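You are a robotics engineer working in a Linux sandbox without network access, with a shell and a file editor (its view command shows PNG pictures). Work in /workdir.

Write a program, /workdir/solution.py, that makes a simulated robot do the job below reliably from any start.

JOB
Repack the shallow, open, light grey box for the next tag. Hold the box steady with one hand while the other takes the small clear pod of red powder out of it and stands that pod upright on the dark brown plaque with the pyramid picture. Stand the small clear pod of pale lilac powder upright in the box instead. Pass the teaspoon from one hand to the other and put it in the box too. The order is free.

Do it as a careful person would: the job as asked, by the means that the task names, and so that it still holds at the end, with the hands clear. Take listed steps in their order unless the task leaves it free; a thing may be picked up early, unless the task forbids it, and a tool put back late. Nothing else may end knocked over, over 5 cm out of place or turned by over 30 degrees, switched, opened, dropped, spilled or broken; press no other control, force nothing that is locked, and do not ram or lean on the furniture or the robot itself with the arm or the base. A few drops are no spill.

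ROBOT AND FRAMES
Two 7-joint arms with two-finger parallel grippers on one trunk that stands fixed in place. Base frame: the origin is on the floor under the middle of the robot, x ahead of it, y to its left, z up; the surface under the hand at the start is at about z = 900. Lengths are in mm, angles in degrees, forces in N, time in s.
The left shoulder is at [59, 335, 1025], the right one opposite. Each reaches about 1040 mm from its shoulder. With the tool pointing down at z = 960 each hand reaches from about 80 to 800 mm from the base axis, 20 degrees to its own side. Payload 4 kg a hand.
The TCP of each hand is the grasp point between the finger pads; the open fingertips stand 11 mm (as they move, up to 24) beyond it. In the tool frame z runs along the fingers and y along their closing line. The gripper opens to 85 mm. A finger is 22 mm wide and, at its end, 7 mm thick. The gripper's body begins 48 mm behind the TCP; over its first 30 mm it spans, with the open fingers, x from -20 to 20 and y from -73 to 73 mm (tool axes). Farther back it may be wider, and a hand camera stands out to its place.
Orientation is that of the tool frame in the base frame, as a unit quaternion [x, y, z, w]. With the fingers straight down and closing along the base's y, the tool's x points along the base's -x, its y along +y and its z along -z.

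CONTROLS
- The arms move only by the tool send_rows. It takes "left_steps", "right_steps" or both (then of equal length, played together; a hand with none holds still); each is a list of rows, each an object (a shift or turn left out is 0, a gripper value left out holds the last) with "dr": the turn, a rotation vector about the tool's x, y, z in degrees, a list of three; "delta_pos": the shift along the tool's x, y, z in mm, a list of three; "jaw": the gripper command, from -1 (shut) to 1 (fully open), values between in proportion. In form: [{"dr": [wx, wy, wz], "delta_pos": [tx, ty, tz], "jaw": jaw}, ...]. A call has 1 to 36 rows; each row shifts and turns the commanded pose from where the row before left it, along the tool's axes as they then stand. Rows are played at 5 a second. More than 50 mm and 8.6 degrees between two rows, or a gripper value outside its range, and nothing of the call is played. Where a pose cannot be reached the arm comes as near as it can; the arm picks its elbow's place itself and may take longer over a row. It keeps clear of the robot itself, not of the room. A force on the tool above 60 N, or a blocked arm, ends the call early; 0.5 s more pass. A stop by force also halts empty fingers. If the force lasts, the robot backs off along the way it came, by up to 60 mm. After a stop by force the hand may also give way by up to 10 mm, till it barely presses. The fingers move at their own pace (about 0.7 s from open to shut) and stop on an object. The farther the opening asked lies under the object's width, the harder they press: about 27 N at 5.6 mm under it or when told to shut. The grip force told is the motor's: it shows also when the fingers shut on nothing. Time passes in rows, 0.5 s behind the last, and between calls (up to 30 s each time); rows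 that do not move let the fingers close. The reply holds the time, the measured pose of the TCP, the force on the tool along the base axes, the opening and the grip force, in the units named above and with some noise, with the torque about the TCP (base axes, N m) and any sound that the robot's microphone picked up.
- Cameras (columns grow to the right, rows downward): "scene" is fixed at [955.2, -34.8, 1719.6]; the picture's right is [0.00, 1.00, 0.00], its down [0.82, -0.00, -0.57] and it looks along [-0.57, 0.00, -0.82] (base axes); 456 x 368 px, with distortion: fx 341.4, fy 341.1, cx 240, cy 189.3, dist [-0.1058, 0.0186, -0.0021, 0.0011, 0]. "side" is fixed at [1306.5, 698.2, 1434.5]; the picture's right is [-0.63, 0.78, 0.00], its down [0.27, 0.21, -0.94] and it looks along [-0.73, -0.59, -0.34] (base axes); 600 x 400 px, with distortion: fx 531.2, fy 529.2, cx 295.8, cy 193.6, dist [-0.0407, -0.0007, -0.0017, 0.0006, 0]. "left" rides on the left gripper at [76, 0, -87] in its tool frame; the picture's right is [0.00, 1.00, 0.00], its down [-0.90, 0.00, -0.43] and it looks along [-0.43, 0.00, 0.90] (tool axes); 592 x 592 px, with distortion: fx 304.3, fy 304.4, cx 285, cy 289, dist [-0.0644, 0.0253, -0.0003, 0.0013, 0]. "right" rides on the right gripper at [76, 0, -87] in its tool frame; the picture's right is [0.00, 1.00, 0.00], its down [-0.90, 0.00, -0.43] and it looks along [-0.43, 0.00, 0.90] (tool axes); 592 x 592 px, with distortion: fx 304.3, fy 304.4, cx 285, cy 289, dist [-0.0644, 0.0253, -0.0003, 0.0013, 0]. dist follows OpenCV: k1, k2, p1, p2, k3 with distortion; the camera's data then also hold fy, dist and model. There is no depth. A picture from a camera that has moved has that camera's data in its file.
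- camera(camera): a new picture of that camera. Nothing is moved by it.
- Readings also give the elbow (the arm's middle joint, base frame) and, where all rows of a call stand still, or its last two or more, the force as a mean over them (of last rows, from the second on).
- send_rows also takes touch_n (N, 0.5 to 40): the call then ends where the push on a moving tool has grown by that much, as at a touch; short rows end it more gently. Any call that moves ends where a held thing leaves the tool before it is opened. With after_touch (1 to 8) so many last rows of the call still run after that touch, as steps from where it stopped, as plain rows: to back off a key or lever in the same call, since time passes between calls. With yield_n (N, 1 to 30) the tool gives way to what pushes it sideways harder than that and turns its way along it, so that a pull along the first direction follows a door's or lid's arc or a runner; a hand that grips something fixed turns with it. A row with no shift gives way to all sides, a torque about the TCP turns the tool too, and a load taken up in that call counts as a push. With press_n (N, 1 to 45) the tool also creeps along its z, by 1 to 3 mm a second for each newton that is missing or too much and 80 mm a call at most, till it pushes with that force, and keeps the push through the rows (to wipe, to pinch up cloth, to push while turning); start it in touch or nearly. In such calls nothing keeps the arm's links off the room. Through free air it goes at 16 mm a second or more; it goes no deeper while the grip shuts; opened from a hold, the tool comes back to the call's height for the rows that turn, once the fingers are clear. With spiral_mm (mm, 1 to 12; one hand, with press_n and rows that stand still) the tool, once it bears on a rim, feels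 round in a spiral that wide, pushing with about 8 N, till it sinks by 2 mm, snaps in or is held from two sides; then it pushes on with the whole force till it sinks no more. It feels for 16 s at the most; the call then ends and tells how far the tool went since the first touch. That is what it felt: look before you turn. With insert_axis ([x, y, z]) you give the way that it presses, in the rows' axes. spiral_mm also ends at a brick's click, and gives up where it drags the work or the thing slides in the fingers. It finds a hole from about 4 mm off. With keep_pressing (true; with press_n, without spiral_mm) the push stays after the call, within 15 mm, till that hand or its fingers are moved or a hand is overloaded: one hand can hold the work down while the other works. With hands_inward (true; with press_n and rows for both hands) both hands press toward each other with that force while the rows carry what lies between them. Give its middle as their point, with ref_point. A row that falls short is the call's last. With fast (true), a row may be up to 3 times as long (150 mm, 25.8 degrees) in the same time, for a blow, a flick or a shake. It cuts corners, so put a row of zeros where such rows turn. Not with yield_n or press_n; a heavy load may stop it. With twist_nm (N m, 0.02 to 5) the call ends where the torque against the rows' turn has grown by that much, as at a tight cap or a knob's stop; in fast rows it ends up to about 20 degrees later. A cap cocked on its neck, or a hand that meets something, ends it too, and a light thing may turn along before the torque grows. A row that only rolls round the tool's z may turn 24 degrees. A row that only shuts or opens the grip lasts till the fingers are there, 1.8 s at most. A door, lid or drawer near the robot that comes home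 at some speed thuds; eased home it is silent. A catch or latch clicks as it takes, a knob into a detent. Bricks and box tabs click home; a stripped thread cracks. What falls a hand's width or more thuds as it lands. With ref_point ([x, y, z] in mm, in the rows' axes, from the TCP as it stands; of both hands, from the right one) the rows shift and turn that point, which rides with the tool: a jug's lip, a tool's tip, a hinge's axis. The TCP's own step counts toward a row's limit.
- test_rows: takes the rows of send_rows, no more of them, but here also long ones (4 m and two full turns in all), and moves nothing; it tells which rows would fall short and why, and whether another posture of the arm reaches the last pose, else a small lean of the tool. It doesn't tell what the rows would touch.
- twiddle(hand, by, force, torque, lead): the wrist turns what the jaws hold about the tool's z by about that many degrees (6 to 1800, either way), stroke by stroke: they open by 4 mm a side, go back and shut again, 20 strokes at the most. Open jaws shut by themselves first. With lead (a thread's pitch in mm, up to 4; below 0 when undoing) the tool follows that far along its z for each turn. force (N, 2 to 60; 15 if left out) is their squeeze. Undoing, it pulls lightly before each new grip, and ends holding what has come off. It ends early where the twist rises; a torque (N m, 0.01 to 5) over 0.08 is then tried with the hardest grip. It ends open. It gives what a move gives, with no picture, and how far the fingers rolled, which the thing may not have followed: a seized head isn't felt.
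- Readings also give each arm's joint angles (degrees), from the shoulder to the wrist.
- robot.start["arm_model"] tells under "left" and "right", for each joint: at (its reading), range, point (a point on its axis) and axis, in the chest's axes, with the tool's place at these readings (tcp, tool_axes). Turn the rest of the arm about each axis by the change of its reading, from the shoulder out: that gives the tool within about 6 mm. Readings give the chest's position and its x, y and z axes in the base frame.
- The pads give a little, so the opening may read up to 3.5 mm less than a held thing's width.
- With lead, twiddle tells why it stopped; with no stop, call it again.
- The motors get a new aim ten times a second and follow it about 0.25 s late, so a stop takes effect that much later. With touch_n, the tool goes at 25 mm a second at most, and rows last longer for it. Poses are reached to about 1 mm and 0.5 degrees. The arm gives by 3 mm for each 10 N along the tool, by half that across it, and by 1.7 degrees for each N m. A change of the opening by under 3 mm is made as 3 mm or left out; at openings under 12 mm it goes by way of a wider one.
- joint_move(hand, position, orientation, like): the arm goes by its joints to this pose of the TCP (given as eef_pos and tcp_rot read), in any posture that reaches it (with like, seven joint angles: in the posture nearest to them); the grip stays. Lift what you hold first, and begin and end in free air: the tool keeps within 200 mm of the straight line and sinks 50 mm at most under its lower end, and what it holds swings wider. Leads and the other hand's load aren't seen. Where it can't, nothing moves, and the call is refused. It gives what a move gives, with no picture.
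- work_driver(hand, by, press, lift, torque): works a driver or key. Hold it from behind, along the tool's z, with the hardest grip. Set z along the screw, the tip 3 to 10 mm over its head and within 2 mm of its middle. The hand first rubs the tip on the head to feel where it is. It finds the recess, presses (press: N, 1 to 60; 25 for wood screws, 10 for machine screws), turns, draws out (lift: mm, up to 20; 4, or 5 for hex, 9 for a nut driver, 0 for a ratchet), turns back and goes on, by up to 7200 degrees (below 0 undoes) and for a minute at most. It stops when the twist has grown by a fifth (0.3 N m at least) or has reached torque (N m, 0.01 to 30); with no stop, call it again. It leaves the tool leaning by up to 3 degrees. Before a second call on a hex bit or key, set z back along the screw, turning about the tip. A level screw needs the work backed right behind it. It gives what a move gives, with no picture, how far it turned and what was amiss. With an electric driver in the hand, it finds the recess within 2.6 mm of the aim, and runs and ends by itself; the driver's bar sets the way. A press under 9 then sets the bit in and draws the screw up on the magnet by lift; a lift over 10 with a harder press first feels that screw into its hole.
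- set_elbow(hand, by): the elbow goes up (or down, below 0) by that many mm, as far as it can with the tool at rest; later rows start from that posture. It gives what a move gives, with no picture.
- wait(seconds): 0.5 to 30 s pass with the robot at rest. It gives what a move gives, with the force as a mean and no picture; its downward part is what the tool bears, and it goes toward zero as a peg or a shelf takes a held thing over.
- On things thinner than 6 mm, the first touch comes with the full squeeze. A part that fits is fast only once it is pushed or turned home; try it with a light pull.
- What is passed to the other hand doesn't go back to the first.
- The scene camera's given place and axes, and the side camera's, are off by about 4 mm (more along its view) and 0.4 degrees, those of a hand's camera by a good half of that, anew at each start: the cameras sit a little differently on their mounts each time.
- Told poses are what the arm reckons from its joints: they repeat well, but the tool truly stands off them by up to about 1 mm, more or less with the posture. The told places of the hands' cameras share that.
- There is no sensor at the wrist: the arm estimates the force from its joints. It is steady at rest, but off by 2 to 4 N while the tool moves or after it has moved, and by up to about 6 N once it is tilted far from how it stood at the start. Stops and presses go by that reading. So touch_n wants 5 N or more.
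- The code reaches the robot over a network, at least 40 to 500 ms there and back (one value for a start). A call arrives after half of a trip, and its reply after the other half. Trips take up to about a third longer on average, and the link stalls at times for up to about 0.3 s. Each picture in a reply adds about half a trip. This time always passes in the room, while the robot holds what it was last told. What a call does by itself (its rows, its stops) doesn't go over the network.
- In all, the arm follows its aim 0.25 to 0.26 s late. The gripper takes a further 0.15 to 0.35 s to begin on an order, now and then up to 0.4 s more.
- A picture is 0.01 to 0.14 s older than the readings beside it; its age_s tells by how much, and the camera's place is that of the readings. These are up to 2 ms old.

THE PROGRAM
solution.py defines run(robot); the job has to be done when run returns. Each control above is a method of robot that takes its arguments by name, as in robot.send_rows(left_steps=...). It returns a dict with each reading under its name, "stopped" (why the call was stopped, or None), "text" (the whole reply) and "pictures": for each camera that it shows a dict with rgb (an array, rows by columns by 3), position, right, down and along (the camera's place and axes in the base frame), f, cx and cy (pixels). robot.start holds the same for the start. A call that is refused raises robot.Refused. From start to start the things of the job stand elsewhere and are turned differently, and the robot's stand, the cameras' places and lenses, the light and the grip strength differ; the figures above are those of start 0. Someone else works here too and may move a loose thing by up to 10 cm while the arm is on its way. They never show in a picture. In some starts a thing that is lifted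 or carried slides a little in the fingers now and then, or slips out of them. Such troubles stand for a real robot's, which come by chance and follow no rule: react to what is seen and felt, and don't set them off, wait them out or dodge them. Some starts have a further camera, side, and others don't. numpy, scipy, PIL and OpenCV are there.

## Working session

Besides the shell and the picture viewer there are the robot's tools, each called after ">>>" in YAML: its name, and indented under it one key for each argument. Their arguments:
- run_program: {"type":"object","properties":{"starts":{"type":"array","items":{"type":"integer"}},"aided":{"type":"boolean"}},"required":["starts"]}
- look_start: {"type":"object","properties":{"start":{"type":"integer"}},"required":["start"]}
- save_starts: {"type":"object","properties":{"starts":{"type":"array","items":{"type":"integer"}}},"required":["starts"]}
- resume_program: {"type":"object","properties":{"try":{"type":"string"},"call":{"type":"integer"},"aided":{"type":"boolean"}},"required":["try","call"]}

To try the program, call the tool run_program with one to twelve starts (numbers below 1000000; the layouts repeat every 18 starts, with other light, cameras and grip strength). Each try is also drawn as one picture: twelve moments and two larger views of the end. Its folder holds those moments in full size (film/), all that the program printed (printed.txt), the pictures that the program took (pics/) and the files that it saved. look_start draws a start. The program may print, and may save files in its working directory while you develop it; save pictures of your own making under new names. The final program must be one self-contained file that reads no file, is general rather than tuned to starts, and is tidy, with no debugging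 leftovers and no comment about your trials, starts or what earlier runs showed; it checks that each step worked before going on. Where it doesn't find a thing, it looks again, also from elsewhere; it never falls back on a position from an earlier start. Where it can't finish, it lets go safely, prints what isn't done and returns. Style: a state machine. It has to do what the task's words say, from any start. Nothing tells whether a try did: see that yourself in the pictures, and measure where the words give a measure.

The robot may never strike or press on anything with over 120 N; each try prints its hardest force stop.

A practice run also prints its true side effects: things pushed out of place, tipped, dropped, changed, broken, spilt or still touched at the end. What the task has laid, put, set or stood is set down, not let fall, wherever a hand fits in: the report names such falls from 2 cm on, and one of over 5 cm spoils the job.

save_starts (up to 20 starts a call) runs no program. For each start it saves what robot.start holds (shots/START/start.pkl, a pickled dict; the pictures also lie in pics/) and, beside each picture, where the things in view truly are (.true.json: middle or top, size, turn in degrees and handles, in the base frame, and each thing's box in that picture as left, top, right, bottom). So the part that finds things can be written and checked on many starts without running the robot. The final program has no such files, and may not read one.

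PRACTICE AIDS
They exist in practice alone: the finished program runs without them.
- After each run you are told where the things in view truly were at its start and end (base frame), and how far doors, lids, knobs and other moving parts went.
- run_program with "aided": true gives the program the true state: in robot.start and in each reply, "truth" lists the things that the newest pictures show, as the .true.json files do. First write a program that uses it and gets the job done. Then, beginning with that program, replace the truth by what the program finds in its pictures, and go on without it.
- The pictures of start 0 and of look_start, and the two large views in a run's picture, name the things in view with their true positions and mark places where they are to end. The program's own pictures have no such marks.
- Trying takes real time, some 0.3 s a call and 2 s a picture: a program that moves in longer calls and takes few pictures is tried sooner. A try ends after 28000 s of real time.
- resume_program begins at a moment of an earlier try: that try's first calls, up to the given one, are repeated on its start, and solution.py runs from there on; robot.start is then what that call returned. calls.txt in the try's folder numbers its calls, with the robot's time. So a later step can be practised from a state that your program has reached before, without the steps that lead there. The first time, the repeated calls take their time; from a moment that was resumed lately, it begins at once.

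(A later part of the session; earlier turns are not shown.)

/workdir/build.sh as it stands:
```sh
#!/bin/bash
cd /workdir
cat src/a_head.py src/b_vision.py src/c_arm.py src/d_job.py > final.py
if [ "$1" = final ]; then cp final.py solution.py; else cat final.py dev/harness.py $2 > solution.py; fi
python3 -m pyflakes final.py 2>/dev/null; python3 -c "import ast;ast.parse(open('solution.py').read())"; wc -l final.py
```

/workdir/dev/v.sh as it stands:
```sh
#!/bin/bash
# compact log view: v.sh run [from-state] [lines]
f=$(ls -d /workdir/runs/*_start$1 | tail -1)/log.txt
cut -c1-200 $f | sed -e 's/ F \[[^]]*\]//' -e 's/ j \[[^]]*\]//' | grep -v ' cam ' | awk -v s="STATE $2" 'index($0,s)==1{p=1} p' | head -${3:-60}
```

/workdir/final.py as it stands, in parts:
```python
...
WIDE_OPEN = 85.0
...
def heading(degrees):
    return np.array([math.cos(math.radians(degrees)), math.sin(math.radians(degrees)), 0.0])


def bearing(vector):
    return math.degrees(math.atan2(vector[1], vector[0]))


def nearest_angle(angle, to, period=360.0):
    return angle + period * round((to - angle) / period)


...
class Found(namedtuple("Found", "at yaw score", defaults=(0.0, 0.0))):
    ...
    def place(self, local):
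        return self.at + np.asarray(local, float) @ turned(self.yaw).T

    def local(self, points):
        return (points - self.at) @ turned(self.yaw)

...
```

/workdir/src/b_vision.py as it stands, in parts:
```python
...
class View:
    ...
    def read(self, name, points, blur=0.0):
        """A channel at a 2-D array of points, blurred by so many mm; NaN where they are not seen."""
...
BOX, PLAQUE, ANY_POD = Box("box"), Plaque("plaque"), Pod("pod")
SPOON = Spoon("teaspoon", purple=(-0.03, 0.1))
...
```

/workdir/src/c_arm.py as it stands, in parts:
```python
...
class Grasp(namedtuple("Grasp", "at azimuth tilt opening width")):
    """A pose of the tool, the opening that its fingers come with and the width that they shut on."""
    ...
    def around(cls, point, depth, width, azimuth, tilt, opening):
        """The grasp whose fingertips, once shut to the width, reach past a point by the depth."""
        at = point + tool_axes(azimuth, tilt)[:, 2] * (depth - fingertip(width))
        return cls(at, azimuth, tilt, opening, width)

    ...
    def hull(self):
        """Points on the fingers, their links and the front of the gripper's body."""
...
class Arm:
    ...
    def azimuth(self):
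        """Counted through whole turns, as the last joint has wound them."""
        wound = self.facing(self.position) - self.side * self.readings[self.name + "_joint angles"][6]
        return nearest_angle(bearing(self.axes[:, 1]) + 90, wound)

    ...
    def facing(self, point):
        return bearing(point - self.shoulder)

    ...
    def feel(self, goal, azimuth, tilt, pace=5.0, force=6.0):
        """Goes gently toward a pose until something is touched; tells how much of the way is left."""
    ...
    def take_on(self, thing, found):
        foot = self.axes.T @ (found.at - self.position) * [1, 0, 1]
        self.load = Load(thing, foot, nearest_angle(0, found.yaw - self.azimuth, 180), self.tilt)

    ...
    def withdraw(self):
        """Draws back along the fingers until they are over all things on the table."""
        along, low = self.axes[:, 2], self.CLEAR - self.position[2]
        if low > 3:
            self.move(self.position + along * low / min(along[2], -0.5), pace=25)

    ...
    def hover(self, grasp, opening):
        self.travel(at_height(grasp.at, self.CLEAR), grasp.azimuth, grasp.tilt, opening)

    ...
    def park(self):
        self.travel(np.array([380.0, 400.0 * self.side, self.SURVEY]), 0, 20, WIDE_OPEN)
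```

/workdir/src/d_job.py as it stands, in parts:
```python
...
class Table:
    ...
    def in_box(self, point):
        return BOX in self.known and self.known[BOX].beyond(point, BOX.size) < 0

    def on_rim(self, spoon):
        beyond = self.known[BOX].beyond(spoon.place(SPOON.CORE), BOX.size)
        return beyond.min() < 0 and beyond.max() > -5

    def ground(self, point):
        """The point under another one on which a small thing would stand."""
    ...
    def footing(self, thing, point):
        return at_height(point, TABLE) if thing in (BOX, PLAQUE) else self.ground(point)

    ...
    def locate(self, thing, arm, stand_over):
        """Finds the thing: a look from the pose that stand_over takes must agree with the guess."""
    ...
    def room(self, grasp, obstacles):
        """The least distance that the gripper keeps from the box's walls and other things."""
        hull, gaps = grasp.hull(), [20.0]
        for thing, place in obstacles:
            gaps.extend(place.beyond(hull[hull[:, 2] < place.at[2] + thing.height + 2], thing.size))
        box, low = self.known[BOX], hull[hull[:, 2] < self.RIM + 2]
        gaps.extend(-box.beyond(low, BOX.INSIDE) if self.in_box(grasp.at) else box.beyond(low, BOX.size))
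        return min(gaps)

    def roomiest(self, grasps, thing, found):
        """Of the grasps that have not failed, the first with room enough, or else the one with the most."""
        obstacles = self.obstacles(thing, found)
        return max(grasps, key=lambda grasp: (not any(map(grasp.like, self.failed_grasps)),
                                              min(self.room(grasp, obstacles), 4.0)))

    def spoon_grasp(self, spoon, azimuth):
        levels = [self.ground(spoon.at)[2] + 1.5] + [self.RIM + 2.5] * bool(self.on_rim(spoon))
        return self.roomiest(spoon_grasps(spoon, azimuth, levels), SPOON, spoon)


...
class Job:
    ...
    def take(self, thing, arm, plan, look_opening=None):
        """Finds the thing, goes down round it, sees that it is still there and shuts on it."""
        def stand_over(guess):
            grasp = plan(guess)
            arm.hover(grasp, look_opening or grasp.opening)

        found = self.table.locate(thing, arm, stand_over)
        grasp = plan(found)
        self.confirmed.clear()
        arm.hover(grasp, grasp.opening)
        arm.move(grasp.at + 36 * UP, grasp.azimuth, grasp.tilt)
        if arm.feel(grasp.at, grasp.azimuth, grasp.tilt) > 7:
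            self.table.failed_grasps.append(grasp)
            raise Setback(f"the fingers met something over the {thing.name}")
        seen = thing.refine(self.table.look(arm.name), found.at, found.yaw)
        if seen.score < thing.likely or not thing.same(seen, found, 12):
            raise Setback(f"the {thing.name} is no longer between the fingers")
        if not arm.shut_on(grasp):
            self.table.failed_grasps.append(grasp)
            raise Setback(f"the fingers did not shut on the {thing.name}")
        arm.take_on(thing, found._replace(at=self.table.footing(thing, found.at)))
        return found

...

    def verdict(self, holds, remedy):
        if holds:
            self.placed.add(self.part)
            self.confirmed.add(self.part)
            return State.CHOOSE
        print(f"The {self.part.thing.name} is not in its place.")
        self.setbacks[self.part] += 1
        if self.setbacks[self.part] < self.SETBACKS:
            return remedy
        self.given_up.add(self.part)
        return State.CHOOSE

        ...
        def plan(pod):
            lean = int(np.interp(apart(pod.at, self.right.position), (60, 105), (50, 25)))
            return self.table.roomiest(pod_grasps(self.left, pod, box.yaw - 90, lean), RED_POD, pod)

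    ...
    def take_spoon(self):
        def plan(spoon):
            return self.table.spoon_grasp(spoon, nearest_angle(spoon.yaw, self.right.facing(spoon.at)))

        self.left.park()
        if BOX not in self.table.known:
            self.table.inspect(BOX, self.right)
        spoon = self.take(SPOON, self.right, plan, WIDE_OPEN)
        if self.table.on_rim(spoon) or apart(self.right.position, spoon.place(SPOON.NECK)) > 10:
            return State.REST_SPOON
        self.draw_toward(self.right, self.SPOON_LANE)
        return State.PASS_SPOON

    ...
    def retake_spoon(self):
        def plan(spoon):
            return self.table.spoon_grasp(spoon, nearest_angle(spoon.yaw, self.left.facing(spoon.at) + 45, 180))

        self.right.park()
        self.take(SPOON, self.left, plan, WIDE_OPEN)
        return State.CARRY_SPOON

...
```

```bash
cd /workdir && cat src/b_vision.py; dev/v.sh 96 pass_spoon 80
```

```text
# ---------------------------------------------------------------- seeing

class View:
    """A picture with its camera, as colour channels measured against the table's wood."""

    def __init__(self, shot, hands):
        self.shot = shot
        self.eye = np.array(shot["position"], float)
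        self.axes = np.array([shot["right"], shot["down"], shot["along"]], np.float32).T
        self.hidden = self._covered_by(hands)
        rgb = cv2.GaussianBlur(np.asarray(shot["rgb"], np.float32), (0, 0), 0.6) + 4
        red, green, blue = np.log(rgb).transpose(2, 0, 1)
        colour = np.array([red - blue, (red + blue) / 2 - green, np.log(rgb.mean(2))])
        warm, purple, light = colour - self._wood(colour)[:, None, None]
        grey = np.clip(-warm / 0.36 - 0.25, 0, 1)
        self.channels = {
            "warm": warm,
            "purple": purple,
            "light": light,
            "grey": grey,
            "pale": grey * np.clip(light / 0.3 + 2.7, 0, 1),
            "dim": np.clip(-light / 0.5 - 0.15, 0, 1),
            "dark": np.clip(-light / 0.6 - 0.5, 0, 1),
            "steel": self._steel(warm, light),
        }
        self.prepared = {}

    def _covered_by(self, hands):
        """The pixels that the grippers may cover."""
        mask = np.zeros(self.shot["rgb"].shape[:2], np.uint8)
        for hand in hands:
            inner, tip = hand.gap / 2 - 1.5, fingertip(hand.gap) + 3
            finger = [block((-14, 14), (inner, inner + 13), (-20, tip)),
                      block((-17, 17), (inner, inner + 30), (-45, -8)),
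                      block((-20, 20), (inner, 78), (-70, -22))]
            body = [block((-40, 40), (-45, 45), (-90, -66)), block((-50, 100), (-50, 50), (-150, -90)),
                    block((-50, 50), (-50, 50), (-330, -150))]
            for corners in finger + [part * [1, -1, 1] for part in finger] + body:
                corners = hand.position + corners @ hand.axes.T
                if ((corners - self.eye) @ self.axes[:, 2]).min() > 5:
                    pixels = np.stack(self.project(corners), 1).round().astype(np.int32)
                    cv2.fillConvexPoly(mask, cv2.convexHull(pixels), 1)
        return mask > 0

    def _wood(self, colour):
        """The colour of the warmest large part of the table."""
        grid = np.mgrid[150:1000:8, -600:600:8, TABLE:TABLE + 1].reshape(3, -1).T[:, None]
        seen = np.hstack([self._sample(np.where(self.hidden, np.nan, c), grid) for c in colour])
        seen = seen[np.isfinite(seen).all(1) & (seen[:, 2] > 4.0)]
        if len(seen) < 20:
            seen = colour.reshape(3, -1).T
        return np.median(seen[seen[:, 0] >= np.percentile(seen[:, 0], 80) - 0.17], 0)

    def _pixels(self, length):
        return length * self.shot["f"] / max(self.eye[2] - TABLE, 100.0)

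    def _ground(self, channel, span):
        """A channel without the things that are narrower than half the span."""
        nearest_seen = distance_transform_edt(self.hidden[::3, ::3], return_distances=False, return_indices=True)
        small = np.clip(channel[::3, ::3][tuple(nearest_seen)] * 80 + 160, 0, 255).astype(np.uint8)
        ground = cv2.medianBlur(small, max(int(self._pixels(span) / 3) | 1, 3)).astype(np.float32)
        return cv2.resize((ground - 160) / 80, channel.shape[::-1])

    def _steel(self, warm, light):
        """Steel is colder than wood, warmer than the box's plastic, and it mirrors."""
        ground = self._ground(warm, 70)
        coldest = cv2.erode(ground, np.ones((int(self._pixels(26)) | 1,) * 2, np.uint8))
        plastic = (coldest < -0.38) & ((ground < -0.38) | (warm < coldest + 0.08))
        on_wood = np.maximum((ground - warm) / 0.2, np.abs(light - self._ground(light, 70)) / 0.3) - 0.2
        on_plastic = np.maximum((warm - coldest) / 0.08 - 0.4, np.abs(light - self._ground(light, 17)) / 0.1 - 2)
        return np.clip(np.where(plastic, on_plastic, on_wood), 0, 1) * np.clip(-warm / 0.2 - 0.3, 0, 1)

    def project(self, points):
        shot = self.shot
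        local = (points - self.eye).astype(np.float32) @ self.axes
        depth = np.maximum(local[..., 2], 1e-3)
        x, y = local[..., 0] / depth, local[..., 1] / depth
        k1, k2, p1, p2, k3 = (float(k) for k in shot.get("dist", [0] * 5))
        r = np.minimum(x * x + y * y, 2.0)
        gain = 1 + r * (k1 + r * (k2 + r * k3))
        u = shot["cx"] + shot["f"] * (x * gain + 2 * p1 * x * y + p2 * (r + 2 * x * x))
        v = shot["cy"] + shot.get("fy", shot["f"]) * (y * gain + p1 * (r + 2 * y * y) + 2 * p2 * x * y)
        return np.clip(u, -2000, 3000).astype(np.float32), np.clip(v, -2000, 3000).astype(np.float32)

    def in_line(self, point, z):
        """The point at a height that the camera sees in the same place as the given one."""
        return self.eye + (point - self.eye) * (z - self.eye[2]) / (point[2] - self.eye[2])

    def _sample(self, image, points):
        return cv2.remap(image.astype(np.float32, copy=False), *self.project(points), cv2.INTER_LINEAR,
                         borderMode=cv2.BORDER_CONSTANT, borderValue=math.nan)

    def read(self, name, points, blur=0.0):
        """A channel at a 2-D array of points, blurred by so many mm; NaN where they are not seen."""
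        if (name, blur) not in self.prepared:
            image = self.channels[name]
            if blur:
                image = cv2.GaussianBlur(image, (0, 0), blur * self.shot["f"] / (self.eye[2] - TABLE + 30))
            self.prepared[name, blur] = np.where(self.hidden, np.nan, image).astype(np.float32)
        return self._sample(self.prepared[name, blur], points)

    def typical(self, name, points):
        values = self.read(name, points[None])
        return float(np.nanmedian(values)) if np.isfinite(values).any() else math.nan


Probe = namedtuple("Probe", "weight channel inside outside")
PROBE_POINTS = 120


def outline(length, width, corner):
    """Points round a rounded rectangle, evenly spaced, and their outward normals."""
    angle = np.radians(np.arange(361))
    normal = np.column_stack([np.cos(angle + 1e-6), np.sin(angle + 1e-6)])
    ring = np.sign(normal) * [length / 2 - corner, width / 2 - corner] + corner * normal
    way = np.append(0, np.cumsum(np.linalg.norm(np.diff(ring, axis=0), axis=1)))
    marks = (np.arange(PROBE_POINTS) + 0.5) * way[-1] / PROBE_POINTS
    return [np.column_stack([np.interp(marks, way, a[:, 0]), np.interp(marks, way, a[:, 1]), 0 * marks])
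            for a in (ring, normal)]


def filling(ring, z):
    """Points spread over the inside of an outline."""
    return ring[0] * np.resize([0.3, 0.7, 1.0], PROBE_POINTS)[:, None] + z * UP


def silhouette(weight, channel, ring, eye, low, high, offsets, taper=0.0):
    """A probe across the edge that an upright body between two heights shows to the camera."""
    points, normals = ring
    slant = ((eye - points) * normals).sum(1) / max(eye[2] - high, 30.0)
    edge = points + high * UP + normals * np.maximum(slant * (high - low) - taper, 0)[:, None]
    reach = normals * np.resize(offsets, PROBE_POINTS)[:, None]
    return Probe(weight, channel, edge - reach, edge + reach)


class Thing:
    """A model whose probes say where a channel should be high (inside) and low (outside)."""
    step, yaw_step, period, sectors, tries = 8.0, 10.0, 180.0, 4, 6
    likely, sure = 0.4, 0.52
    CORE = None

    def __init__(self, name, **colour):
        self.name, self.colour = name, colour

    def probes(self, eye):
        raise NotImplementedError

    def has_its_colour(self, view, found):
        """Whether each named channel lies within its bounds on the thing's core."""
        return all(low < view.typical(name, found.place(self.CORE)) < high
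                   for name, (low, high) in self.colour.items())

    def same(self, one, other, within):
        """Whether two poses agree within so many mm and degrees."""
        turn = nearest_angle(one.yaw - other.yaw, 0, self.period) if self.yaw_step < self.period else 0
        return apart(one.at, other.at) < within and abs(turn) < within

    def match(self, view, places, yaw, blur=0.0, thin=1):
        """How well the thing fits at each place: between its mean and its worst sector."""
        turn = turned(yaw)
        probes = self.probes((view.eye - places.mean(0)) @ turn)
        total = seen = 0.0
        for weight, channel, inside, outside in probes:
            value = view.read(channel, places[:, None] + inside[::thin] @ turn.T, blur)
            if outside is not None:
                value = value - view.read(channel, places[:, None] + outside[::thin] @ turn.T, blur)
            value = value.reshape(len(places), self.sectors, -1)
            total = total + weight * np.nan_to_num(value).mean(2)
            seen = seen + weight * np.isfinite(value).mean(2)
        seen = seen / sum(probe.weight for probe in probes)
        mean = total.mean(1) / np.maximum(0.25 + 0.75 * seen.mean(1), 0.55)
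        worst = np.where(seen > 0.35, total / np.maximum(seen, 0.35), mean[:, None]).min(1)
        return 0.6 * mean + 0.4 * np.minimum(worst, mean)

    def refine(self, view, at, yaw):
        step, turn = self.step / 2, self.yaw_step / 2 * (self.yaw_step < self.period)
        while step > 0.2:
            places = at + np.mgrid[-2:3, -2:3, 0:1].reshape(3, -1).T * step
            fits = [(self.match(view, places, angle), angle) for angle in sorted({yaw - turn, yaw, yaw + turn})]
            scores, yaw = max(fits, key=lambda fit: fit[0].max())
            at, step, turn = places[scores.argmax()], step * 0.6, turn * 0.6
        return Found(at, nearest_angle(yaw, 0, self.period), float(scores.max()))

    def candidates(self, view, middle, reach):
        """The likely fits within reach (x, y) of a place, best first."""
        rx, ry = np.broadcast_to(reach, 2)
        places = np.mgrid[-rx:rx + 0.1:self.step, -ry:ry + 0.1:self.step, 0:1].reshape(3, -1).T + middle
        tiles = np.floor((places[:, :2] - places[0, :2]) / (30 * self.step)) @ [1, 1000]
        yaws = np.arange(0, self.period, self.yaw_step)
        scores = np.zeros((len(yaws), len(places)))
        for tile in np.unique(tiles):
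            part = tiles == tile
            scores[:, part] = [self.match(view, places[part], yaw, self.step / 2, 5) for yaw in yaws]
        best, fits = scores.max(0), []
        while len(fits) < self.tries and best.max() > self.likely / 4:
            i = best.argmax()
            fits.append(self.refine(view, places[i], float(yaws[scores[:, i].argmax()])))
            best[np.linalg.norm(places - places[i], axis=1) < 25] = 0
        fits = [fit for fit in fits if fit.score > self.likely and self.has_its_colour(view, fit)]
        return sorted(fits, key=lambda fit: -fit.score)


class Box(Thing):
    """The light grey box; its y runs along its length."""
    size, height = (115.0, 170.0), 22.0
    FLOOR, INSIDE = 4.0, (104.0, 159.0)
    RIM, BOTTOM = outline(*size, 12), filling(outline(85, 140, 12), FLOOR)

    def probes(self, eye):
        return [silhouette(0.8, "pale", self.RIM, eye, 0, self.height, [1.5, 4, 8], taper=4),
                Probe(0.2, "pale", self.BOTTOM, None)]


class Plaque(Thing):
    """The dark plaque with its raised, lighter picture; its y runs along its length."""
    size, height = (123.0, 140.0), 14.0
    LEDGE, PICTURE = 7.0, (73.0, 101.0)
    RIM = outline(*size, 5)
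    ON_LEDGE, ON_PICTURE = outline(100, 122, 5)[0] + LEDGE * UP, outline(56, 78, 10)[0] + height * UP

    def probes(self, eye):
        return [silhouette(0.65, "dark", self.RIM, eye, 0, self.LEDGE, [1.5, 4, 8]),
                Probe(0.35, "dark", self.ON_LEDGE, self.ON_PICTURE)]


class Pod(Thing):
    """A clear pod standing upright: a grey ring of lid round a disc of powder."""
    step, yaw_step, period, sectors, tries = 3.0, 360.0, 360.0, 6, 30
    size, height = (43.0, 43.0), 31.0
    LID, POWDER, CORE = outline(*size, 21.5), outline(35, 35, 17.5), filling(outline(22, 22, 11), 10)

    def probes(self, eye):
        slant = np.clip(math.hypot(eye[0], eye[1]) / eye[2] - 0.2, 0, 0.25)
        return [silhouette(0.5 - slant, "dim", self.POWDER, eye, 2, 12, [2, 4, 6]),
                silhouette(0.5 + slant, "grey", self.LID, eye, 0, self.height, [1.5, 3, 5], taper=2),
                Probe(0.3, "dim", self.CORE, None)]


class Spoon(Thing):
    """The teaspoon; its x points from the handle to the bowl."""
    step, yaw_step, period = 4.0, 6.0, 360.0
    size, height = (138.0, 29.0), 14.0
    likely, sure = 0.45, 0.64
    ALONG = [-68, -50, -40, -20, 0, 10, 20]
    RISE = [2, 1.5, 2.5, 6.5, 10.5, 12, 12]
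    HALF_WIDTH = [4, 4.2, 4, 3.3, 2.5, 2.2, 2.2]
    CORE = block(np.linspace(-69, 69, 24), [0], [5])
    NECK, WIDTH_AT = (2, 0, 0), {6: 6.0, -2: 6.0, -16: 7.0, -28: 8.0, 44: 28.0, -40: 9.0, -52: 9.0}

    def __init__(self, name, **colour):
        super().__init__(name, **colour)
        reach = np.resize([2.0, 4.0, 7.0], 60)[:, None]
        along = np.append(np.full(9, -68.0), np.linspace(-64, 16, 51))
        side = np.outer(np.resize([1, -1], 60), [0, 1, 0])
        spine = np.column_stack([along, 0 * along, np.interp(along, self.ALONG, self.RISE)])
        half = np.interp(along, self.ALONG, self.HALF_WIDTH)[:, None]
        on_handle, off_handle = spine + side * half * 0.4, spine + side * (half + reach)
        on_handle[:9], off_handle[:9] = spine[:9] + reach[:9] * [1, 0, 0], spine[:9] - reach[:9] * [1, 0, 0]
        normal = np.array([heading(angle) for angle in np.linspace(-150, 150, 60)])
        rim = [46, 0, 8.5] + normal * [23, 14, 0] - 3 * normal[:, :1] * UP
        self.probe = Probe(1.0, "steel", np.vstack([on_handle, rim - normal * reach]),
                           np.vstack([off_handle, rim + normal * reach]))

    def probes(self, eye):
        return [self.probe]


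BOX, PLAQUE, ANY_POD = Box("box"), Plaque("plaque"), Pod("pod")
SPOON = Spoon("teaspoon", purple=(-0.03, 0.1))
RED_POD = Pod("red pod", warm=(-0.48, 0.05), purple=(0.09, 0.3))
LILAC_POD = Pod("lilac pod", warm=(-0.6, -0.36), purple=(0.046, 0.09), light=(-0.83, -0.1))


STATE pass_spoon
      INJECTED DROP right
   46 t88 send_ r n=1 [498.7, -181.1, 972.3] gap 0.0  
!! PASS_SPOON: injected: the held thing left the tool
   47 t89 send_ r n=2 [497.9, -181.7, 1000.4] gap 0.0  
STATE pass_spoon
STATE take_spoon
   48 t91 send_ r n=1 [483.5, -164.7, 1000.1] gap 85.3  
      T teaspoon [493.0, -191.0, 922.0] yaw -46.0 tilt 19
      see teaspoon [([489.3, -190.2, 904.0], -44.3, 0.73), ([489.5, -185.7, 922.0], -43.3, 0.66)]
   50 t93 send_ r n=2 [493.5, -194.4, 1000.0] gap 85.3  
      see teaspoon [([492.1, -191.4, 904.0], -47.2, 0.69), ([493.6, -192.7, 922.0], -46.8, 0.68)]
   52 t96 send_ r n=1 [496.0, -196.5, 999.9] gap 25.6  
   53 t97 send_ r n=1 [496.9, -195.9, 985.0] gap 25.6  
   54 t99 send_ r n=8 touch [495.3, -195.6, 949.5] gap 25.6  
   56 t101 send_ r n=1 [495.4, -195.1, 950.6] gap 0.0  
   57 t102 send_ r n=1 [495.4, -195.2, 950.5] gap 25.9  
!! TAKE_SPOON: the fingers did not shut on the teaspoon
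   58 t103 send_ r n=2 [495.1, -195.2, 1000.0] gap 25.9  
STATE take_spoon
   59 t105 send_ r n=1 [491.0, -190.0, 999.7] gap 85.3  
      T teaspoon [493.0, -193.0, 922.0] yaw -44.0 tilt 18
      see teaspoon [([490.8, -191.9, 904.0], -44.2, 0.71), ([492.6, -193.8, 922.0], -44.8, 0.66)]
   61 t108 send_ r n=1 [489.6, -190.5, 1000.1] gap 25.6  
   62 t109 send_ r n=1 [488.9, -190.8, 985.5] gap 25.6  
   63 t111 send_ r n=8 touch [489.2, -189.8, 949.3] gap 25.6  
   65 t113 send_ r n=1 [489.3, -189.7, 949.7] gap 0.0  
   66 t115 send_ r n=1 [489.3, -189.7, 949.7] gap 25.9  
!! TAKE_SPOON: the fingers did not shut on the teaspoon
   67 t116 send_ r n=3 [489.2, -189.9, 999.7] gap 25.9  
STATE take_spoon
   68 t118 send_ r n=1 [480.5, -180.8, 999.9] gap 85.3  
      T teaspoon [492.0, -195.0, 922.0] yaw -25.0 tilt 21
      see teaspoon [([491.3, -195.4, 922.0], -27.6, 0.73), ([490.9, -193.7, 904.0], -28.0, 0.69)]
   70 t120 send_ r n=2 [495.7, -197.7, 1000.5] gap 85.3  
      see teaspoon [([492.3, -195.2, 922.0], -26.0, 0.77), ([488.9, -194.2, 904.0], -24.8, 0.71)]
   72 t123 send_ r n=1 [498.0, -197.7, 999.6] gap 26.3  
   73 t124 send_ r n=1 [497.3, -198.7, 985.9] gap 26.3  
   74 t126 send_ r n=8 touch [498.4, -198.1, 949.9] gap 26.3  
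   76 t128 send_ r n=1 [498.3, -198.0, 950.3] gap 0.0  
   77 t130 send_ r n=1 [498.3, -198.0, 950.2] gap 25.9  
!! TAKE_SPOON: the fingers did not shut on the teaspoon
   78 t131 send_ r n=2 [497.8, -197.5, 1000.1] gap 25.9  
STATE take_spoon
   79 t133 send_ r n=1 [490.5, -194.5, 999.4] gap 85.0  
      see teaspoon [([489.4, -195.5, 904.0], -24.0, 0.72), ([492.2, -196.3, 922.0], -25.6, 0.69)]
   81 t135 send_ r n=1 [488.1, -194.9, 1000.0] gap 26.3  
   82 t136 send_ r n=1 [487.4, -195.0, 985.3] gap 26.3  
   83 t138 send_ r n=8 touch [487.6, -194.7, 949.4] gap 26.3  
   85 t141 send_ r n=1 [487.6, -194.7, 949.8] gap 0.0  
   86 t142 send_ r n=1 [487.6, -194.7, 949.8] gap 25.9  
!! TAKE_SPOON: the fingers did not shut on the teaspoon
   87 t144 send_ r n=3 [487.0, -194.7, 1000.0] gap 25.9  
STATE take_spoon
   88 t145 send_ r n=1 [474.5, -188.8, 999.6] gap 85.3  
      T teaspoon [490.0, -202.0, 920.0] yaw -16.0 tilt 24
      see teaspoon [([487.3, -202.4, 922.0], -15.8, 0.7), ([488.6, -200.8, 900.0], -17.4, 0.56)]
   90 t148 send_ r n=2 [493.3, -204.1, 1000.2] gap 26.3  
   91 t148 send_ r n=1 [493.2, -203.6, 985.5] gap 26.3  
   92 t151 send_ r n=8 touch [493.1, -204.7, 949.1] gap 26.3  
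   94 t153 send_ r n=1 [493.2, -204.6, 949.6] gap 0.0  
   95 t154 send_ r n=1 [493.2, -204.6, 949.6] gap 25.9  
!! TAKE_SPOON: the fingers did not shut on the teaspoon
   96 t156 send_ r n=3 [492.8, -204.9, 1000.3] gap 25.9  
STATE take_spoon
   97 t158 send_ r n=1 [486.0, -201.8, 999.4] gap 85.3  
      see teaspoon [([489.5, -201.3, 922.0], -14.5, 0.67), ([490.6, -203.8, 900.0], -16.2, 0.55)]
   99 t160 send_ r n=1 [473.9, -197.2, 999.7] gap 26.6  
   100 t161 send_ r n=1 [474.0, -197.1, 986.1] gap 26.6  
   101 t163 send_ r n=8 touch [473.9, -197.2, 948.6] gap 26.6  
   103 t166 send_ r n=1 [473.8, -197.1, 948.8] gap 0.0  
   104 t167 send_ r n=1 [473.8, -197.1, 948.8] gap 26.6  
!! TAKE_SPOON: the fingers did not shut on the teaspoon
   105 t168 send_ r n=3 [473.3, -197.5, 1000.4] gap 26.6  
STATE take_spoon
   106 t170 send_ r n=1 [462.6, -194.8, 1000.0] gap 85.3  
      T teaspoon [489.0, -205.0, 920.0] yaw -28.0 tilt 22
      see teaspoon [([484.0, -205.1, 900.0], -28.1, 0.75), ([484.6, -202.6, 922.0], -27.4, 0.67)]
   108 t172 send_ r n=2 [489.6, -207.4, 999.2] gap 85.3  
      see teaspoon [([486.1, -205.0, 900.0], -29.0, 0.74), ([491.9, -206.2, 922.0], -30.5, 0.63)]
```

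```bash
cd /workdir && python3 - <<'E'
p='src/d_job.py'
s=open(p).read()
s=s.replace("box, low = self.known[BOX], hull[hull[:, 2] < self.RIM + 2]","box, low = self.known[BOX], hull[hull[:, 2] < self.RIM]")
s=s.replace("[self.RIM + 2.5] * bool(self.on_rim(spoon))","[self.RIM] * bool(self.on_rim(spoon))")
s=s.replace("min(self.room(grasp, obstacles), 4.0)))","min(self.room(grasp, obstacles), 4.0)))")
open(p,'w').write(s)
E
cat dev/f1.py; cat dev/inject_base.py; cat dev/harness.py; ./build.sh dev dev/x.py
```

```text
FAULTS = {11: ('lay_spoon', 'left', 1, 0.0, [{'dr': [0, 0, 8]}, {'dr': [0, 0, 8], 'delta_pos': [0, 15, 0]}]),
 6: ('pass_spoon', 'right', 3, 0.2), 8: ('pass_spoon', 'right', 3, 0.15), 17: ('lay_spoon', 'left', 1, 0.0, [{'delta_pos': [25, 0, -17]}, {'delta_pos': [25, 0, -17]}]),
 9: ('pass_spoon', 'right', 3, 0.6), 7: ('pass_spoon', 'right', 3, 0.55)}

LAYOUTS = {0: [446, 126], 1: [479, 121], 2: [498, 128], 3: [447, 284], 4: [405, 159], 5: [454, 330], 6: [515, 218], 7: [417, 182], 8: [509, 192], 9: [525, 94], 10: [403, 189], 11: [456, 305], 12: [510, 120], 13: [442, 76], 14: [468, 114], 15: [517, 248], 16: [492, 133], 17: [457, 298]}
def layout_of(s):
    t = [t for t in s.start['truth'] if t['name'] == 'rust plaque' and 'centre' in t][0]
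    return min(LAYOUTS, key=lambda k: apart(LAYOUTS[k], t['centre']))
def drop(s, h, rows):
    r = s._r
    if rows: r.send_rows(**{h + '_steps': rows})
    r.send_rows(**{h + '_steps': [{'jaw': 0.7 if s.rd[h + '_finger_gap'] > 30 else -0.3}, {}, {}, {}, {'delta_pos': [0, 0, -30 * (h == 'left')]}]})
    log('      INJECTED DROP', h)
DONE = []
_g = Proxy.__getattr__
def _g2(s, name):
    call = _g(s, name)
    def c(**kw):
        f = FAULTS.get(layout_of(s))
        if f and not DONE and name == 'send_rows' and STATE[0] == f[0] and f[1] + '_steps' in kw and len(kw[f[1] + '_steps']) >= f[2]:
            DONE.append(1); rows = kw[f[1] + '_steps']
            drop(s, f[1], rows[:round(len(rows) * f[3])] + (f[4] if len(f) > 4 else []))
            r = dict(call(**{f[1] + '_steps': [{'jaw': -1}]})); r['stopped'] = 'injected: the held thing left the tool'
            return r
        return call(**kw)
    return c
Proxy.__getattr__ = _g2


# ======== dev harness
import builtins, pickle, time, traceback
_log = open('log.txt', 'w')
def log(*a): builtins.print(*a, file=_log, flush=True)
def print(*a):
    log('!!', *a); builtins.print(*[str(x)[:110] for x in a])
NAMES = ('powder tray', 'red powder jar', 'lilac powder jar', 'rust plaque', 'teaspoon')
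class Proxy:
    def __init__(s, r):
        s._r = r; s.start = r.start; s.Refused = r.Refused; s.n = 0; s.pic = 0; s.T = {}; s.rd = dict(r.start); s.truth(r.start); s.shots = []
    def truth(s, r):
        for t in r.get('truth', []) or []:
            if t['name'] in NAMES and 'centre' in t:
                o = s.T.get(t['name'])
                if o is None or np.abs(np.array(o['centre']) - t['centre']).max() > 1.5 or abs(o['tilt'] - t['tilt']) > 1 or abs(o['yaw'] - t['yaw']) > 2:
                    log('      T', t['name'], t['centre'], 'yaw', t['yaw'], 'tilt', t['tilt']); s.T[t['name']] = t
    def __getattr__(s, name):
        def call(**kw):
            hook(s, name, kw)
            r = getattr(s._r, name)(**kw); s.n += 1; s.rd.update(r)
            if name == 'camera':
                s.pic += 1; log(f'   {s.n} cam', kw['camera'], 'pic', s.pic); s.truth(r)
                d = {k: v for k, v in s.rd.items() if k not in ('pictures', 'arm_model', 'text')}
                p = dict(r['pictures'][kw['camera']]); p['rgb'] = cv2.imencode('.png', np.ascontiguousarray(p['rgb']))[1]
                d['pictures'] = {kw['camera']: p}
                pickle.dump(d, open(f'{s.pic:03d}_{STATE[0]}.pkl', 'wb'))
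            else:
                h = kw.get('hand') or ('left' if 'left_steps' in kw else 'right')
                log(f'   {s.n} t{r["time"]:.0f} {name[:5]} {h[0]} n={len(kw.get(h + "_steps", []))}{" touch" if "touch_n" in kw else ""}', r[h + '_eef_pos'], 'gap', r[h + '_finger_gap'], 'F', r[h + '_force'], 'j', [round(j) for j in r[h + '_joint angles']], 'STOP ' + r['stopped'][:120] if r['stopped'] else '',
                    ' '.join(l for l in r['text'].split('\n') if 'sound' in l or 'heard' in l or 'microphone' in l)[:150])
            return r
        return call
def hook(s, name, kw): pass
STATE = ['']
def _wrap(name):
    f = getattr(Job, name)
    def g(self):
        STATE[0] = name; log('STATE', name); return f(self)
    setattr(Job, name, g)
for _s in State:
    if _s is not State.FINISH: _wrap(_s.name.lower())
_sight = Table.sightings
def _s2(self, thing, view, near, reach):
    F = _sight(self, thing, view, near, reach)
    if thing is not ANY_POD or len(F) > 1: log('      see', thing.name, [(f.at.round(1).tolist(), round(f.yaw, 1), round(f.score, 2)) for f in F[:3]])
    return F
Table.sightings = _s2
def run(robot):
    try: Job(Proxy(robot)).run()
    except Exception: log(traceback.format_exc()); raise
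1025 final.py
```

>>> run_program:
  starts: [96]
  aided: true

```text
start 96: the program ran to its end; ended at 259 s after 164 calls; force stops 0; side effects: none; picture: runs/013_start96/film.png
truly, at the start (base frame, mm): powder tray middle [500.0, -110.0, 911.0], turned -90.0 degrees; red powder jar middle [500.0, -80.0, 918.0], turned -90.0 degrees; rust plaque middle [515.0, 218.0, 907.0], turned 168.0 degrees; lilac powder jar middle [865.0, 42.0, 914.0], turned 160.0 degrees; powder tray top [500.0, -110.0, 904.0], turned -90.0 degrees; teaspoon middle [533.0, -292.0, 907.0], turned -20.0 degrees; red powder lid middle [500.0, -80.0, 929.0], turned -90.0 degrees; gear stencil middle [688.0, 118.0, 901.0], its own corners [[667.0, 245.0, 902.0], [647.0, -4.0, 900.0], [709.0, -9.0, 901.0], [729.0, 240.0, 902.0]], 100% lying open
truly, at the end (base frame, mm): powder tray middle [497.0, -118.0, 911.0], turned -89.0 degrees; red powder jar middle [515.0, 217.0, 928.0], turned -91.0 degrees; rust plaque middle [515.0, 218.0, 907.0], turned 168.0 degrees; lilac powder jar middle [519.0, -137.0, 918.0], turned 160.0 degrees; powder tray top [497.0, -118.0, 904.0], turned -89.0 degrees; teaspoon middle [474.0, -213.0, 907.0], turned -10.0 degrees; red powder lid middle [515.0, 217.0, 939.0], turned -91.0 degrees; heat tool middle [665.0, -425.0, 928.0], turned -90.0 degrees; lilac powder lid middle [519.0, -137.0, 929.0], turned 160.0 degrees; heat tool switch middle [700.0, -425.0, 961.0], slid to 0.0 (shut 0.0, open 12.0); wooden rubbing stick middle [695.0, 492.0, 902.0], turned -142.0 degrees
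truly, parts that move: heat tool switch slides from 0 (shut) to 12 (open) mm: 0 at the start, 0 to 0 on the way, 0 at the end
PASS_SPOON: injected: the held thing left the tool
TAKE_SPOON: the fingers did not shut on the teaspoon
TAKE_SPOON: the fingers did not shut on the teaspoon
TAKE_SPOON: the fingers met something over the teaspoon
TAKE_SPOON: the fingers met something over the teaspoon
TAKE_SPOON: the fingers met something over the teaspoon
TAKE_SPOON: the fingers met something over the teaspoon
TAKE_SPOON: the fingers met something over the teaspoon
TAKE_SPOON: the fingers met something over the teaspoon
TAKE_SPOON: the fingers met something over the teaspoon
TAKE_SPOON: the fingers met something over the teaspoon
TAKE_SPOON: the fingers met something over the teaspoon
Not done: pass the teaspoon over and put it in the box.
```

```bash
cd /workdir && dev/v.sh 96 pass_spoon 150 | cut -c1-150 | grep -v "send_ r n=[123] \[.*gap \(2\|8\)" | head -90
```

```text
STATE pass_spoon
      INJECTED DROP right
   45 t90 send_ r n=1 [497.9, -182.2, 973.1] gap 0.0  
!! PASS_SPOON: injected: the held thing left the tool
   46 t91 send_ r n=2 [498.0, -181.9, 1000.1] gap 0.0  
STATE pass_spoon
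STATE take_spoon
   47 t92 send_ l n=1 [380.3, 400.9, 1160.4] gap 85.3  
      T teaspoon [484.0, -202.0, 920.0] yaw -30.0 tilt 17
      see teaspoon [([482.7, -203.2, 900.0], -28.2, 0.79), ([482.2, -198.7, 922.0], -31.2, 0.65)]
      see teaspoon [([481.7, -201.2, 900.0], -29.4, 0.65), ([489.0, -205.8, 922.0], -31.7, 0.59)]
   54 t102 send_ r n=8 touch [487.4, -204.2, 946.4] gap 25.6  
   56 t104 send_ r n=1 [487.8, -204.2, 948.0] gap 0.0  
!! TAKE_SPOON: the fingers did not shut on the teaspoon
STATE take_spoon
      T teaspoon [482.0, -205.0, 919.0] yaw -24.0 tilt 23
      see teaspoon [([483.3, -206.2, 900.0], -26.7, 0.68), ([482.8, -205.5, 922.0], -27.7, 0.57)]
   63 t115 send_ r n=8 touch [469.5, -198.7, 946.9] gap 26.6  
   65 t117 send_ r n=1 [469.8, -198.6, 948.2] gap 0.0  
!! TAKE_SPOON: the fingers did not shut on the teaspoon
STATE take_spoon
      T powder tray [496.0, -119.0, 911.0] yaw -89.0 tilt 0
      T teaspoon [478.0, -211.0, 919.0] yaw -17.0 tilt 23
      see teaspoon [([476.8, -210.5, 900.0], -17.6, 0.64)]
   72 t127 send_ r n=8 touch [426.3, -198.0, 945.3] gap 23.0 STOP stopped in row 6 (right hand): the force on the tool changed by as much as was asked
   73 t128 send_ r n=4 touch [426.0, -197.9, 945.3] gap 23.0 STOP stopped in row 2 (right hand): the force on the tool changed by as much as was asked
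!! TAKE_SPOON: the fingers met something over the teaspoon
STATE take_spoon
      see teaspoon [([476.2, -211.8, 900.0], -17.6, 0.63), ([551.0, -86.6, 904.0], 85.2, 0.51), ([555.6, -107.0, 922.0], 86.4, 0.47)]
   77 t134 send_ r n=1 [516.2, -228.5, 1000.0] gap 42.5  
   78 t135 send_ r n=1 [517.4, -228.5, 961.7] gap 42.5  
   79 t137 send_ r n=8 touch [517.8, -229.3, 943.6] gap 42.5 STOP stopped in row 7 (right hand): the force on the tool changed by as much as was asked
   80 t139 send_ r n=4 touch [517.3, -229.6, 943.7] gap 42.5 STOP stopped in row 2 (right hand): the force on the tool changed by as much as was aske
!! TAKE_SPOON: the fingers met something over the teaspoon
   81 t140 send_ r n=3 [517.0, -229.2, 999.8] gap 42.5  
STATE take_spoon
      see teaspoon [([475.1, -212.7, 900.0], -16.6, 0.55)]
   86 t148 send_ r n=8 touch [479.7, -217.9, 945.6] gap 19.4 STOP stopped in row 6 (right hand): the force on the tool changed by as much as was asked
   87 t149 send_ r n=4 touch [480.2, -217.4, 945.7] gap 19.4 STOP stopped in row 2 (right hand): the force on the tool changed by as much as was asked
!! TAKE_SPOON: the fingers met something over the teaspoon
STATE take_spoon
      see teaspoon [([474.4, -212.2, 900.0], -16.8, 0.57)]
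   93 t158 send_ r n=8 touch [471.2, -215.1, 945.6] gap 20.5 STOP stopped in row 6 (right hand): the force on the tool changed by as much as was asked
   94 t159 send_ r n=4 touch [471.7, -214.9, 945.7] gap 20.5 STOP stopped in row 2 (right hand): the force on the tool changed by as much as was asked
!! TAKE_SPOON: the fingers met something over the teaspoon
STATE take_spoon
      T teaspoon [478.0, -213.0, 918.0] yaw -15.0 tilt 23
      see teaspoon [([474.4, -211.9, 900.0], -17.1, 0.56), ([556.5, -101.9, 922.0], 89.5, 0.53), ([551.4, -85.1, 904.0], 85.8, 0.5)]
   98 t164 send_ r n=1 [517.3, -221.0, 999.6] gap 42.1  
   99 t165 send_ r n=1 [517.4, -220.7, 962.6] gap 42.1  
   100 t168 send_ r n=8 touch [518.0, -220.8, 943.6] gap 42.1 STOP stopped in row 7 (right hand): the force on the tool changed by as much as was aske
   101 t169 send_ r n=4 touch [517.5, -221.3, 943.4] gap 42.1 STOP stopped in row 3 (right hand): the force on the tool changed by as much as was aske
!! TAKE_SPOON: the fingers met something over the teaspoon
   102 t170 send_ r n=3 [517.4, -221.4, 999.2] gap 42.1  
STATE take_spoon
      see teaspoon [([477.1, -214.6, 900.0], -14.2, 0.59)]
   107 t178 send_ r n=8 touch [425.3, -206.1, 945.4] gap 22.7 STOP stopped in row 6 (right hand): the force on the tool changed by as much as was as
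   108 t179 send_ r n=4 touch [425.6, -205.9, 944.3] gap 22.7 STOP stopped in row 3 (right hand): the force on the tool changed by as much as was as
!! TAKE_SPOON: the fingers met something over the teaspoon
STATE take_spoon
      see teaspoon [([474.6, -213.9, 900.0], -13.9, 0.55)]
   114 t188 send_ r n=8 touch [458.3, -213.8, 945.6] gap 20.9 STOP stopped in row 6 (right hand): the force on the tool changed by as much as was ask
   115 t189 send_ r n=4 touch [458.2, -213.4, 945.6] gap 21.2 STOP stopped in row 2 (right hand): the force on the tool changed by as much as was aske
!! TAKE_SPOON: the fingers met something over the teaspoon
STATE take_spoon
      T powder tray [498.0, -117.0, 911.0] yaw -89.0 tilt 0
      T teaspoon [477.0, -215.0, 918.0] yaw -12.0 tilt 22
      see teaspoon [([474.6, -215.2, 900.0], -12.7, 0.64)]
   121 t198 send_ r n=8 touch [447.0, -213.0, 945.6] gap 22.3 STOP stopped in row 6 (right hand): the force on the tool changed by as much as was ask
   122 t199 send_ r n=4 touch [447.0, -212.6, 945.7] gap 22.3 STOP stopped in row 2 (right hand): the force on the tool changed by as much as was ask
!! TAKE_SPOON: the fingers met something over the teaspoon
STATE take_spoon
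      T teaspoon [474.0, -213.0, 907.0] yaw -10.0 tilt 13
      see teaspoon [([473.1, -213.5, 900.0], -8.3, 0.63)]
   128 t208 send_ r n=8 touch [433.2, -210.7, 945.7] gap 22.7 STOP stopped in row 6 (right hand): the force on the tool changed by as much as was ask
   129 t209 send_ r n=4 touch [433.0, -210.8, 945.6] gap 23.0 STOP stopped in row 2 (right hand): the force on the tool changed by as much as was ask
!! TAKE_SPOON: the fingers met something over the teaspoon
   131 t213 send_ r n=6 [380.3, -399.6, 1160.0] gap 85.3  
STATE choose
STATE take_lilac
   132 t215 send_ l n=4 [329.0, 229.6, 1160.1] gap 85.3  
      see lilac pod []
   134 t219 send_ l n=10 [740.2, 110.3, 1159.1] gap 85.3  
      see lilac pod [([867.9, 38.6, 900.0], 0.0, 0.66), ([1028.4, -166.0, 900.0], 0.0, 0.45), ([1038.0, 18.0, 900.0], 0.0, 0.44)]
      see pod [([867.9, 38.6, 900.0], 0.0, 0.66), ([960.6, 4.9, 900.0], 0.0, 0.51)]
   136 t222 send_ l n=5 [862.2, 41.8, 1003.3] gap 64.4  
   137 t223 send_ l n=1 [861.5, 40.2, 997.3] gap 64.1  
   138 t224 send_ l n=1 [861.9, 40.9, 999.4] gap 64.1  
      see lilac pod [([865.9, 40.5, 900.0], 0.0, 0.96)]
      see pod [([865.9, 40.5, 900.0], 0.0, 0.96), ([961.8, 3.8, 900.0], 0.0, 0.62)]
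```

View /workdir/runs/013_start96/film.png

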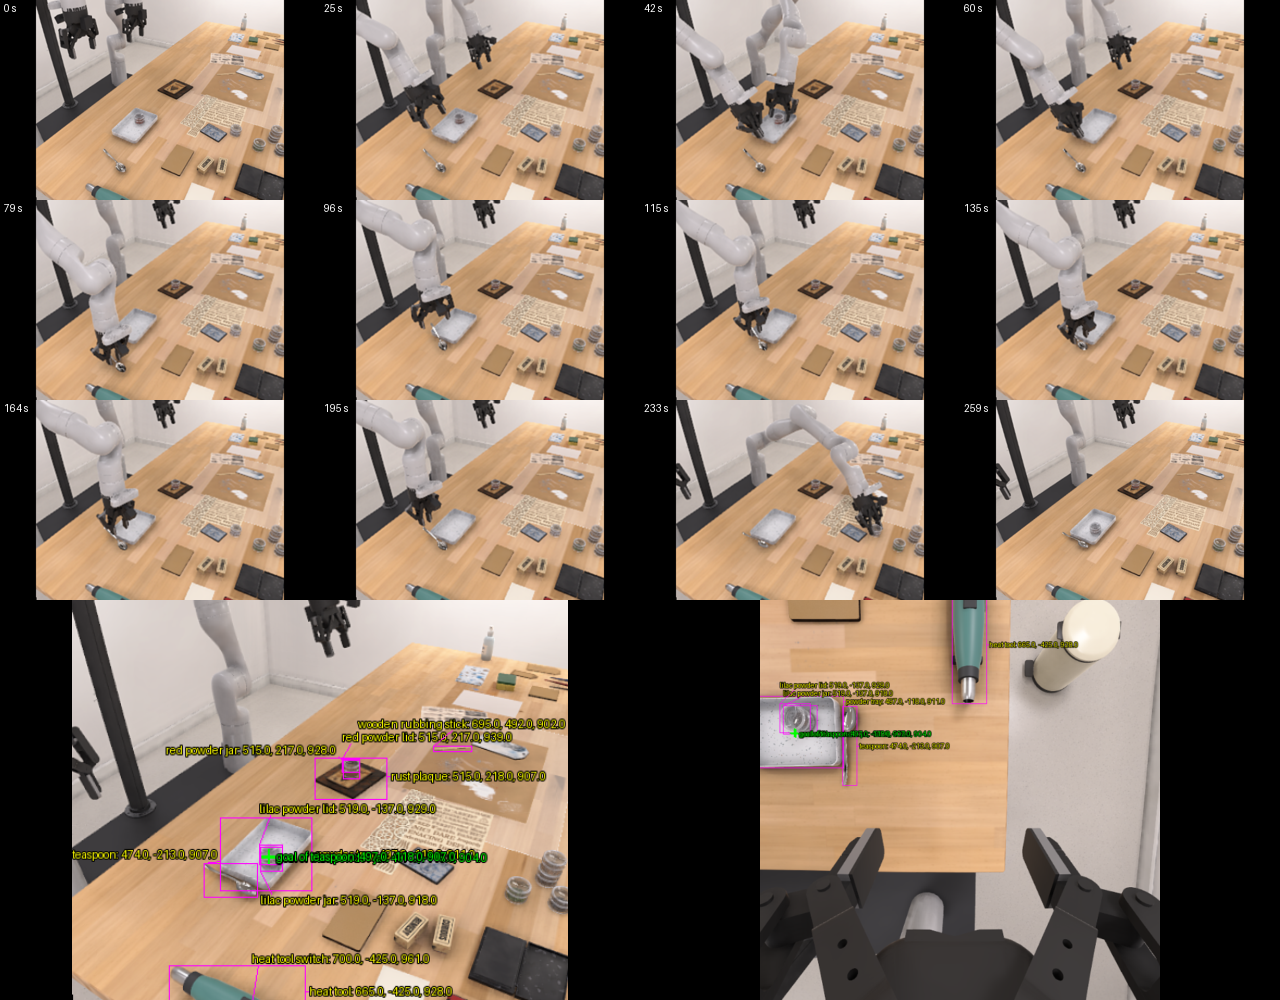

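```bash
cd /workdir && python3 - <<'E'
p='src/d_job.py'
s=open(p).read()
s=s.replace('''    def verdict(self, holds, remedy):''','''    def pick_up_spoon(self, arm, azimuth):
        """Takes the spoon with the tool turned as azimuth tells; after two failed grasps it is first drawn free."""
        if len(self.table.failed_grasps) > 1:
            self.table.failed_grasps.clear()
            self.draw_off_wall(arm, azimuth)
        return self.take(SPOON, arm, lambda spoon: self.table.spoon_grasp(spoon, azimuth(spoon)), WIDE_OPEN)

    def draw_off_wall(self, arm, azimuth):
        """Slides the spoon away from the box's wall with the shut fingertips in its bowl."""
        def poke(spoon):
            return Grasp.around(self.table.ground(spoon.place(SPOON.BOWL)), -2.0, 0.0, azimuth(spoon), 0, 0.0)

        grasp = poke(self.table.locate(SPOON, arm, lambda guess: arm.hover(poke(guess), WIDE_OPEN)))
        box = self.table.known[BOX]
        if self.table.in_box(grasp.at):
            way = box.at - grasp.at
        else:
            way = grasp.at - box.place(np.clip(box.local(grasp.at), *np.outer([-0.5, 0.5], [*BOX.size, 0])))
        arm.hover(grasp, 0.0)
        arm.feel(grasp.at, grasp.azimuth, grasp.tilt, force=5.0)
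        arm.feel(arm.position + 35 * heading(bearing(way)), grasp.azimuth, grasp.tilt, force=15.0)
        arm.withdraw()

    def verdict(self, holds, remedy):''')
s=s.replace('''        def plan(spoon):
            return self.table.spoon_grasp(spoon, nearest_angle(spoon.yaw, self.right.facing(spoon.at)))

        self.left.park()''','''        self.left.park()''')
s=s.replace("spoon = self.take(SPOON, self.right, plan, WIDE_OPEN)","spoon = self.pick_up_spoon(self.right, lambda seen: nearest_angle(seen.yaw, self.right.facing(seen.at)))")
s=s.replace('''        def plan(spoon):
            return self.table.spoon_grasp(spoon, nearest_angle(spoon.yaw, self.left.facing(spoon.at) + 45, 180))

        self.right.park()
        self.take(SPOON, self.left, plan, WIDE_OPEN)''','''        self.right.park()
        self.pick_up_spoon(self.left, lambda seen: nearest_angle(seen.yaw, self.left.facing(seen.at) + 45, 180))''')
s=s.replace('''        arm.take_on(thing, found._replace(at=self.table.footing(thing, found.at)))
        return found''','''        self.table.failed_grasps.clear()
        arm.take_on(thing, found._replace(at=self.table.footing(thing, found.at)))
        return found''')
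open(p,'w').write(s)
p='src/b_vision.py'
s=open(p).read()
s=s.replace("    NECK, WIDTH_AT = (2, 0, 0), {6: 6.0, -2: 6.0, -16: 7.0, -28: 8.0, 44: 28.0, -40: 9.0, -52: 9.0}",
"    NECK, BOWL = (2, 0, 0), (44, 0, 0)\n    WIDTH_AT = {6: 6.0, -2: 6.0, -16: 7.0, -28: 8.0, 44: 28.0, -40: 9.0, -52: 9.0}")
open(p,'w').write(s)
E
./build.sh dev dev/x.py
```

```text
1044 final.py
```

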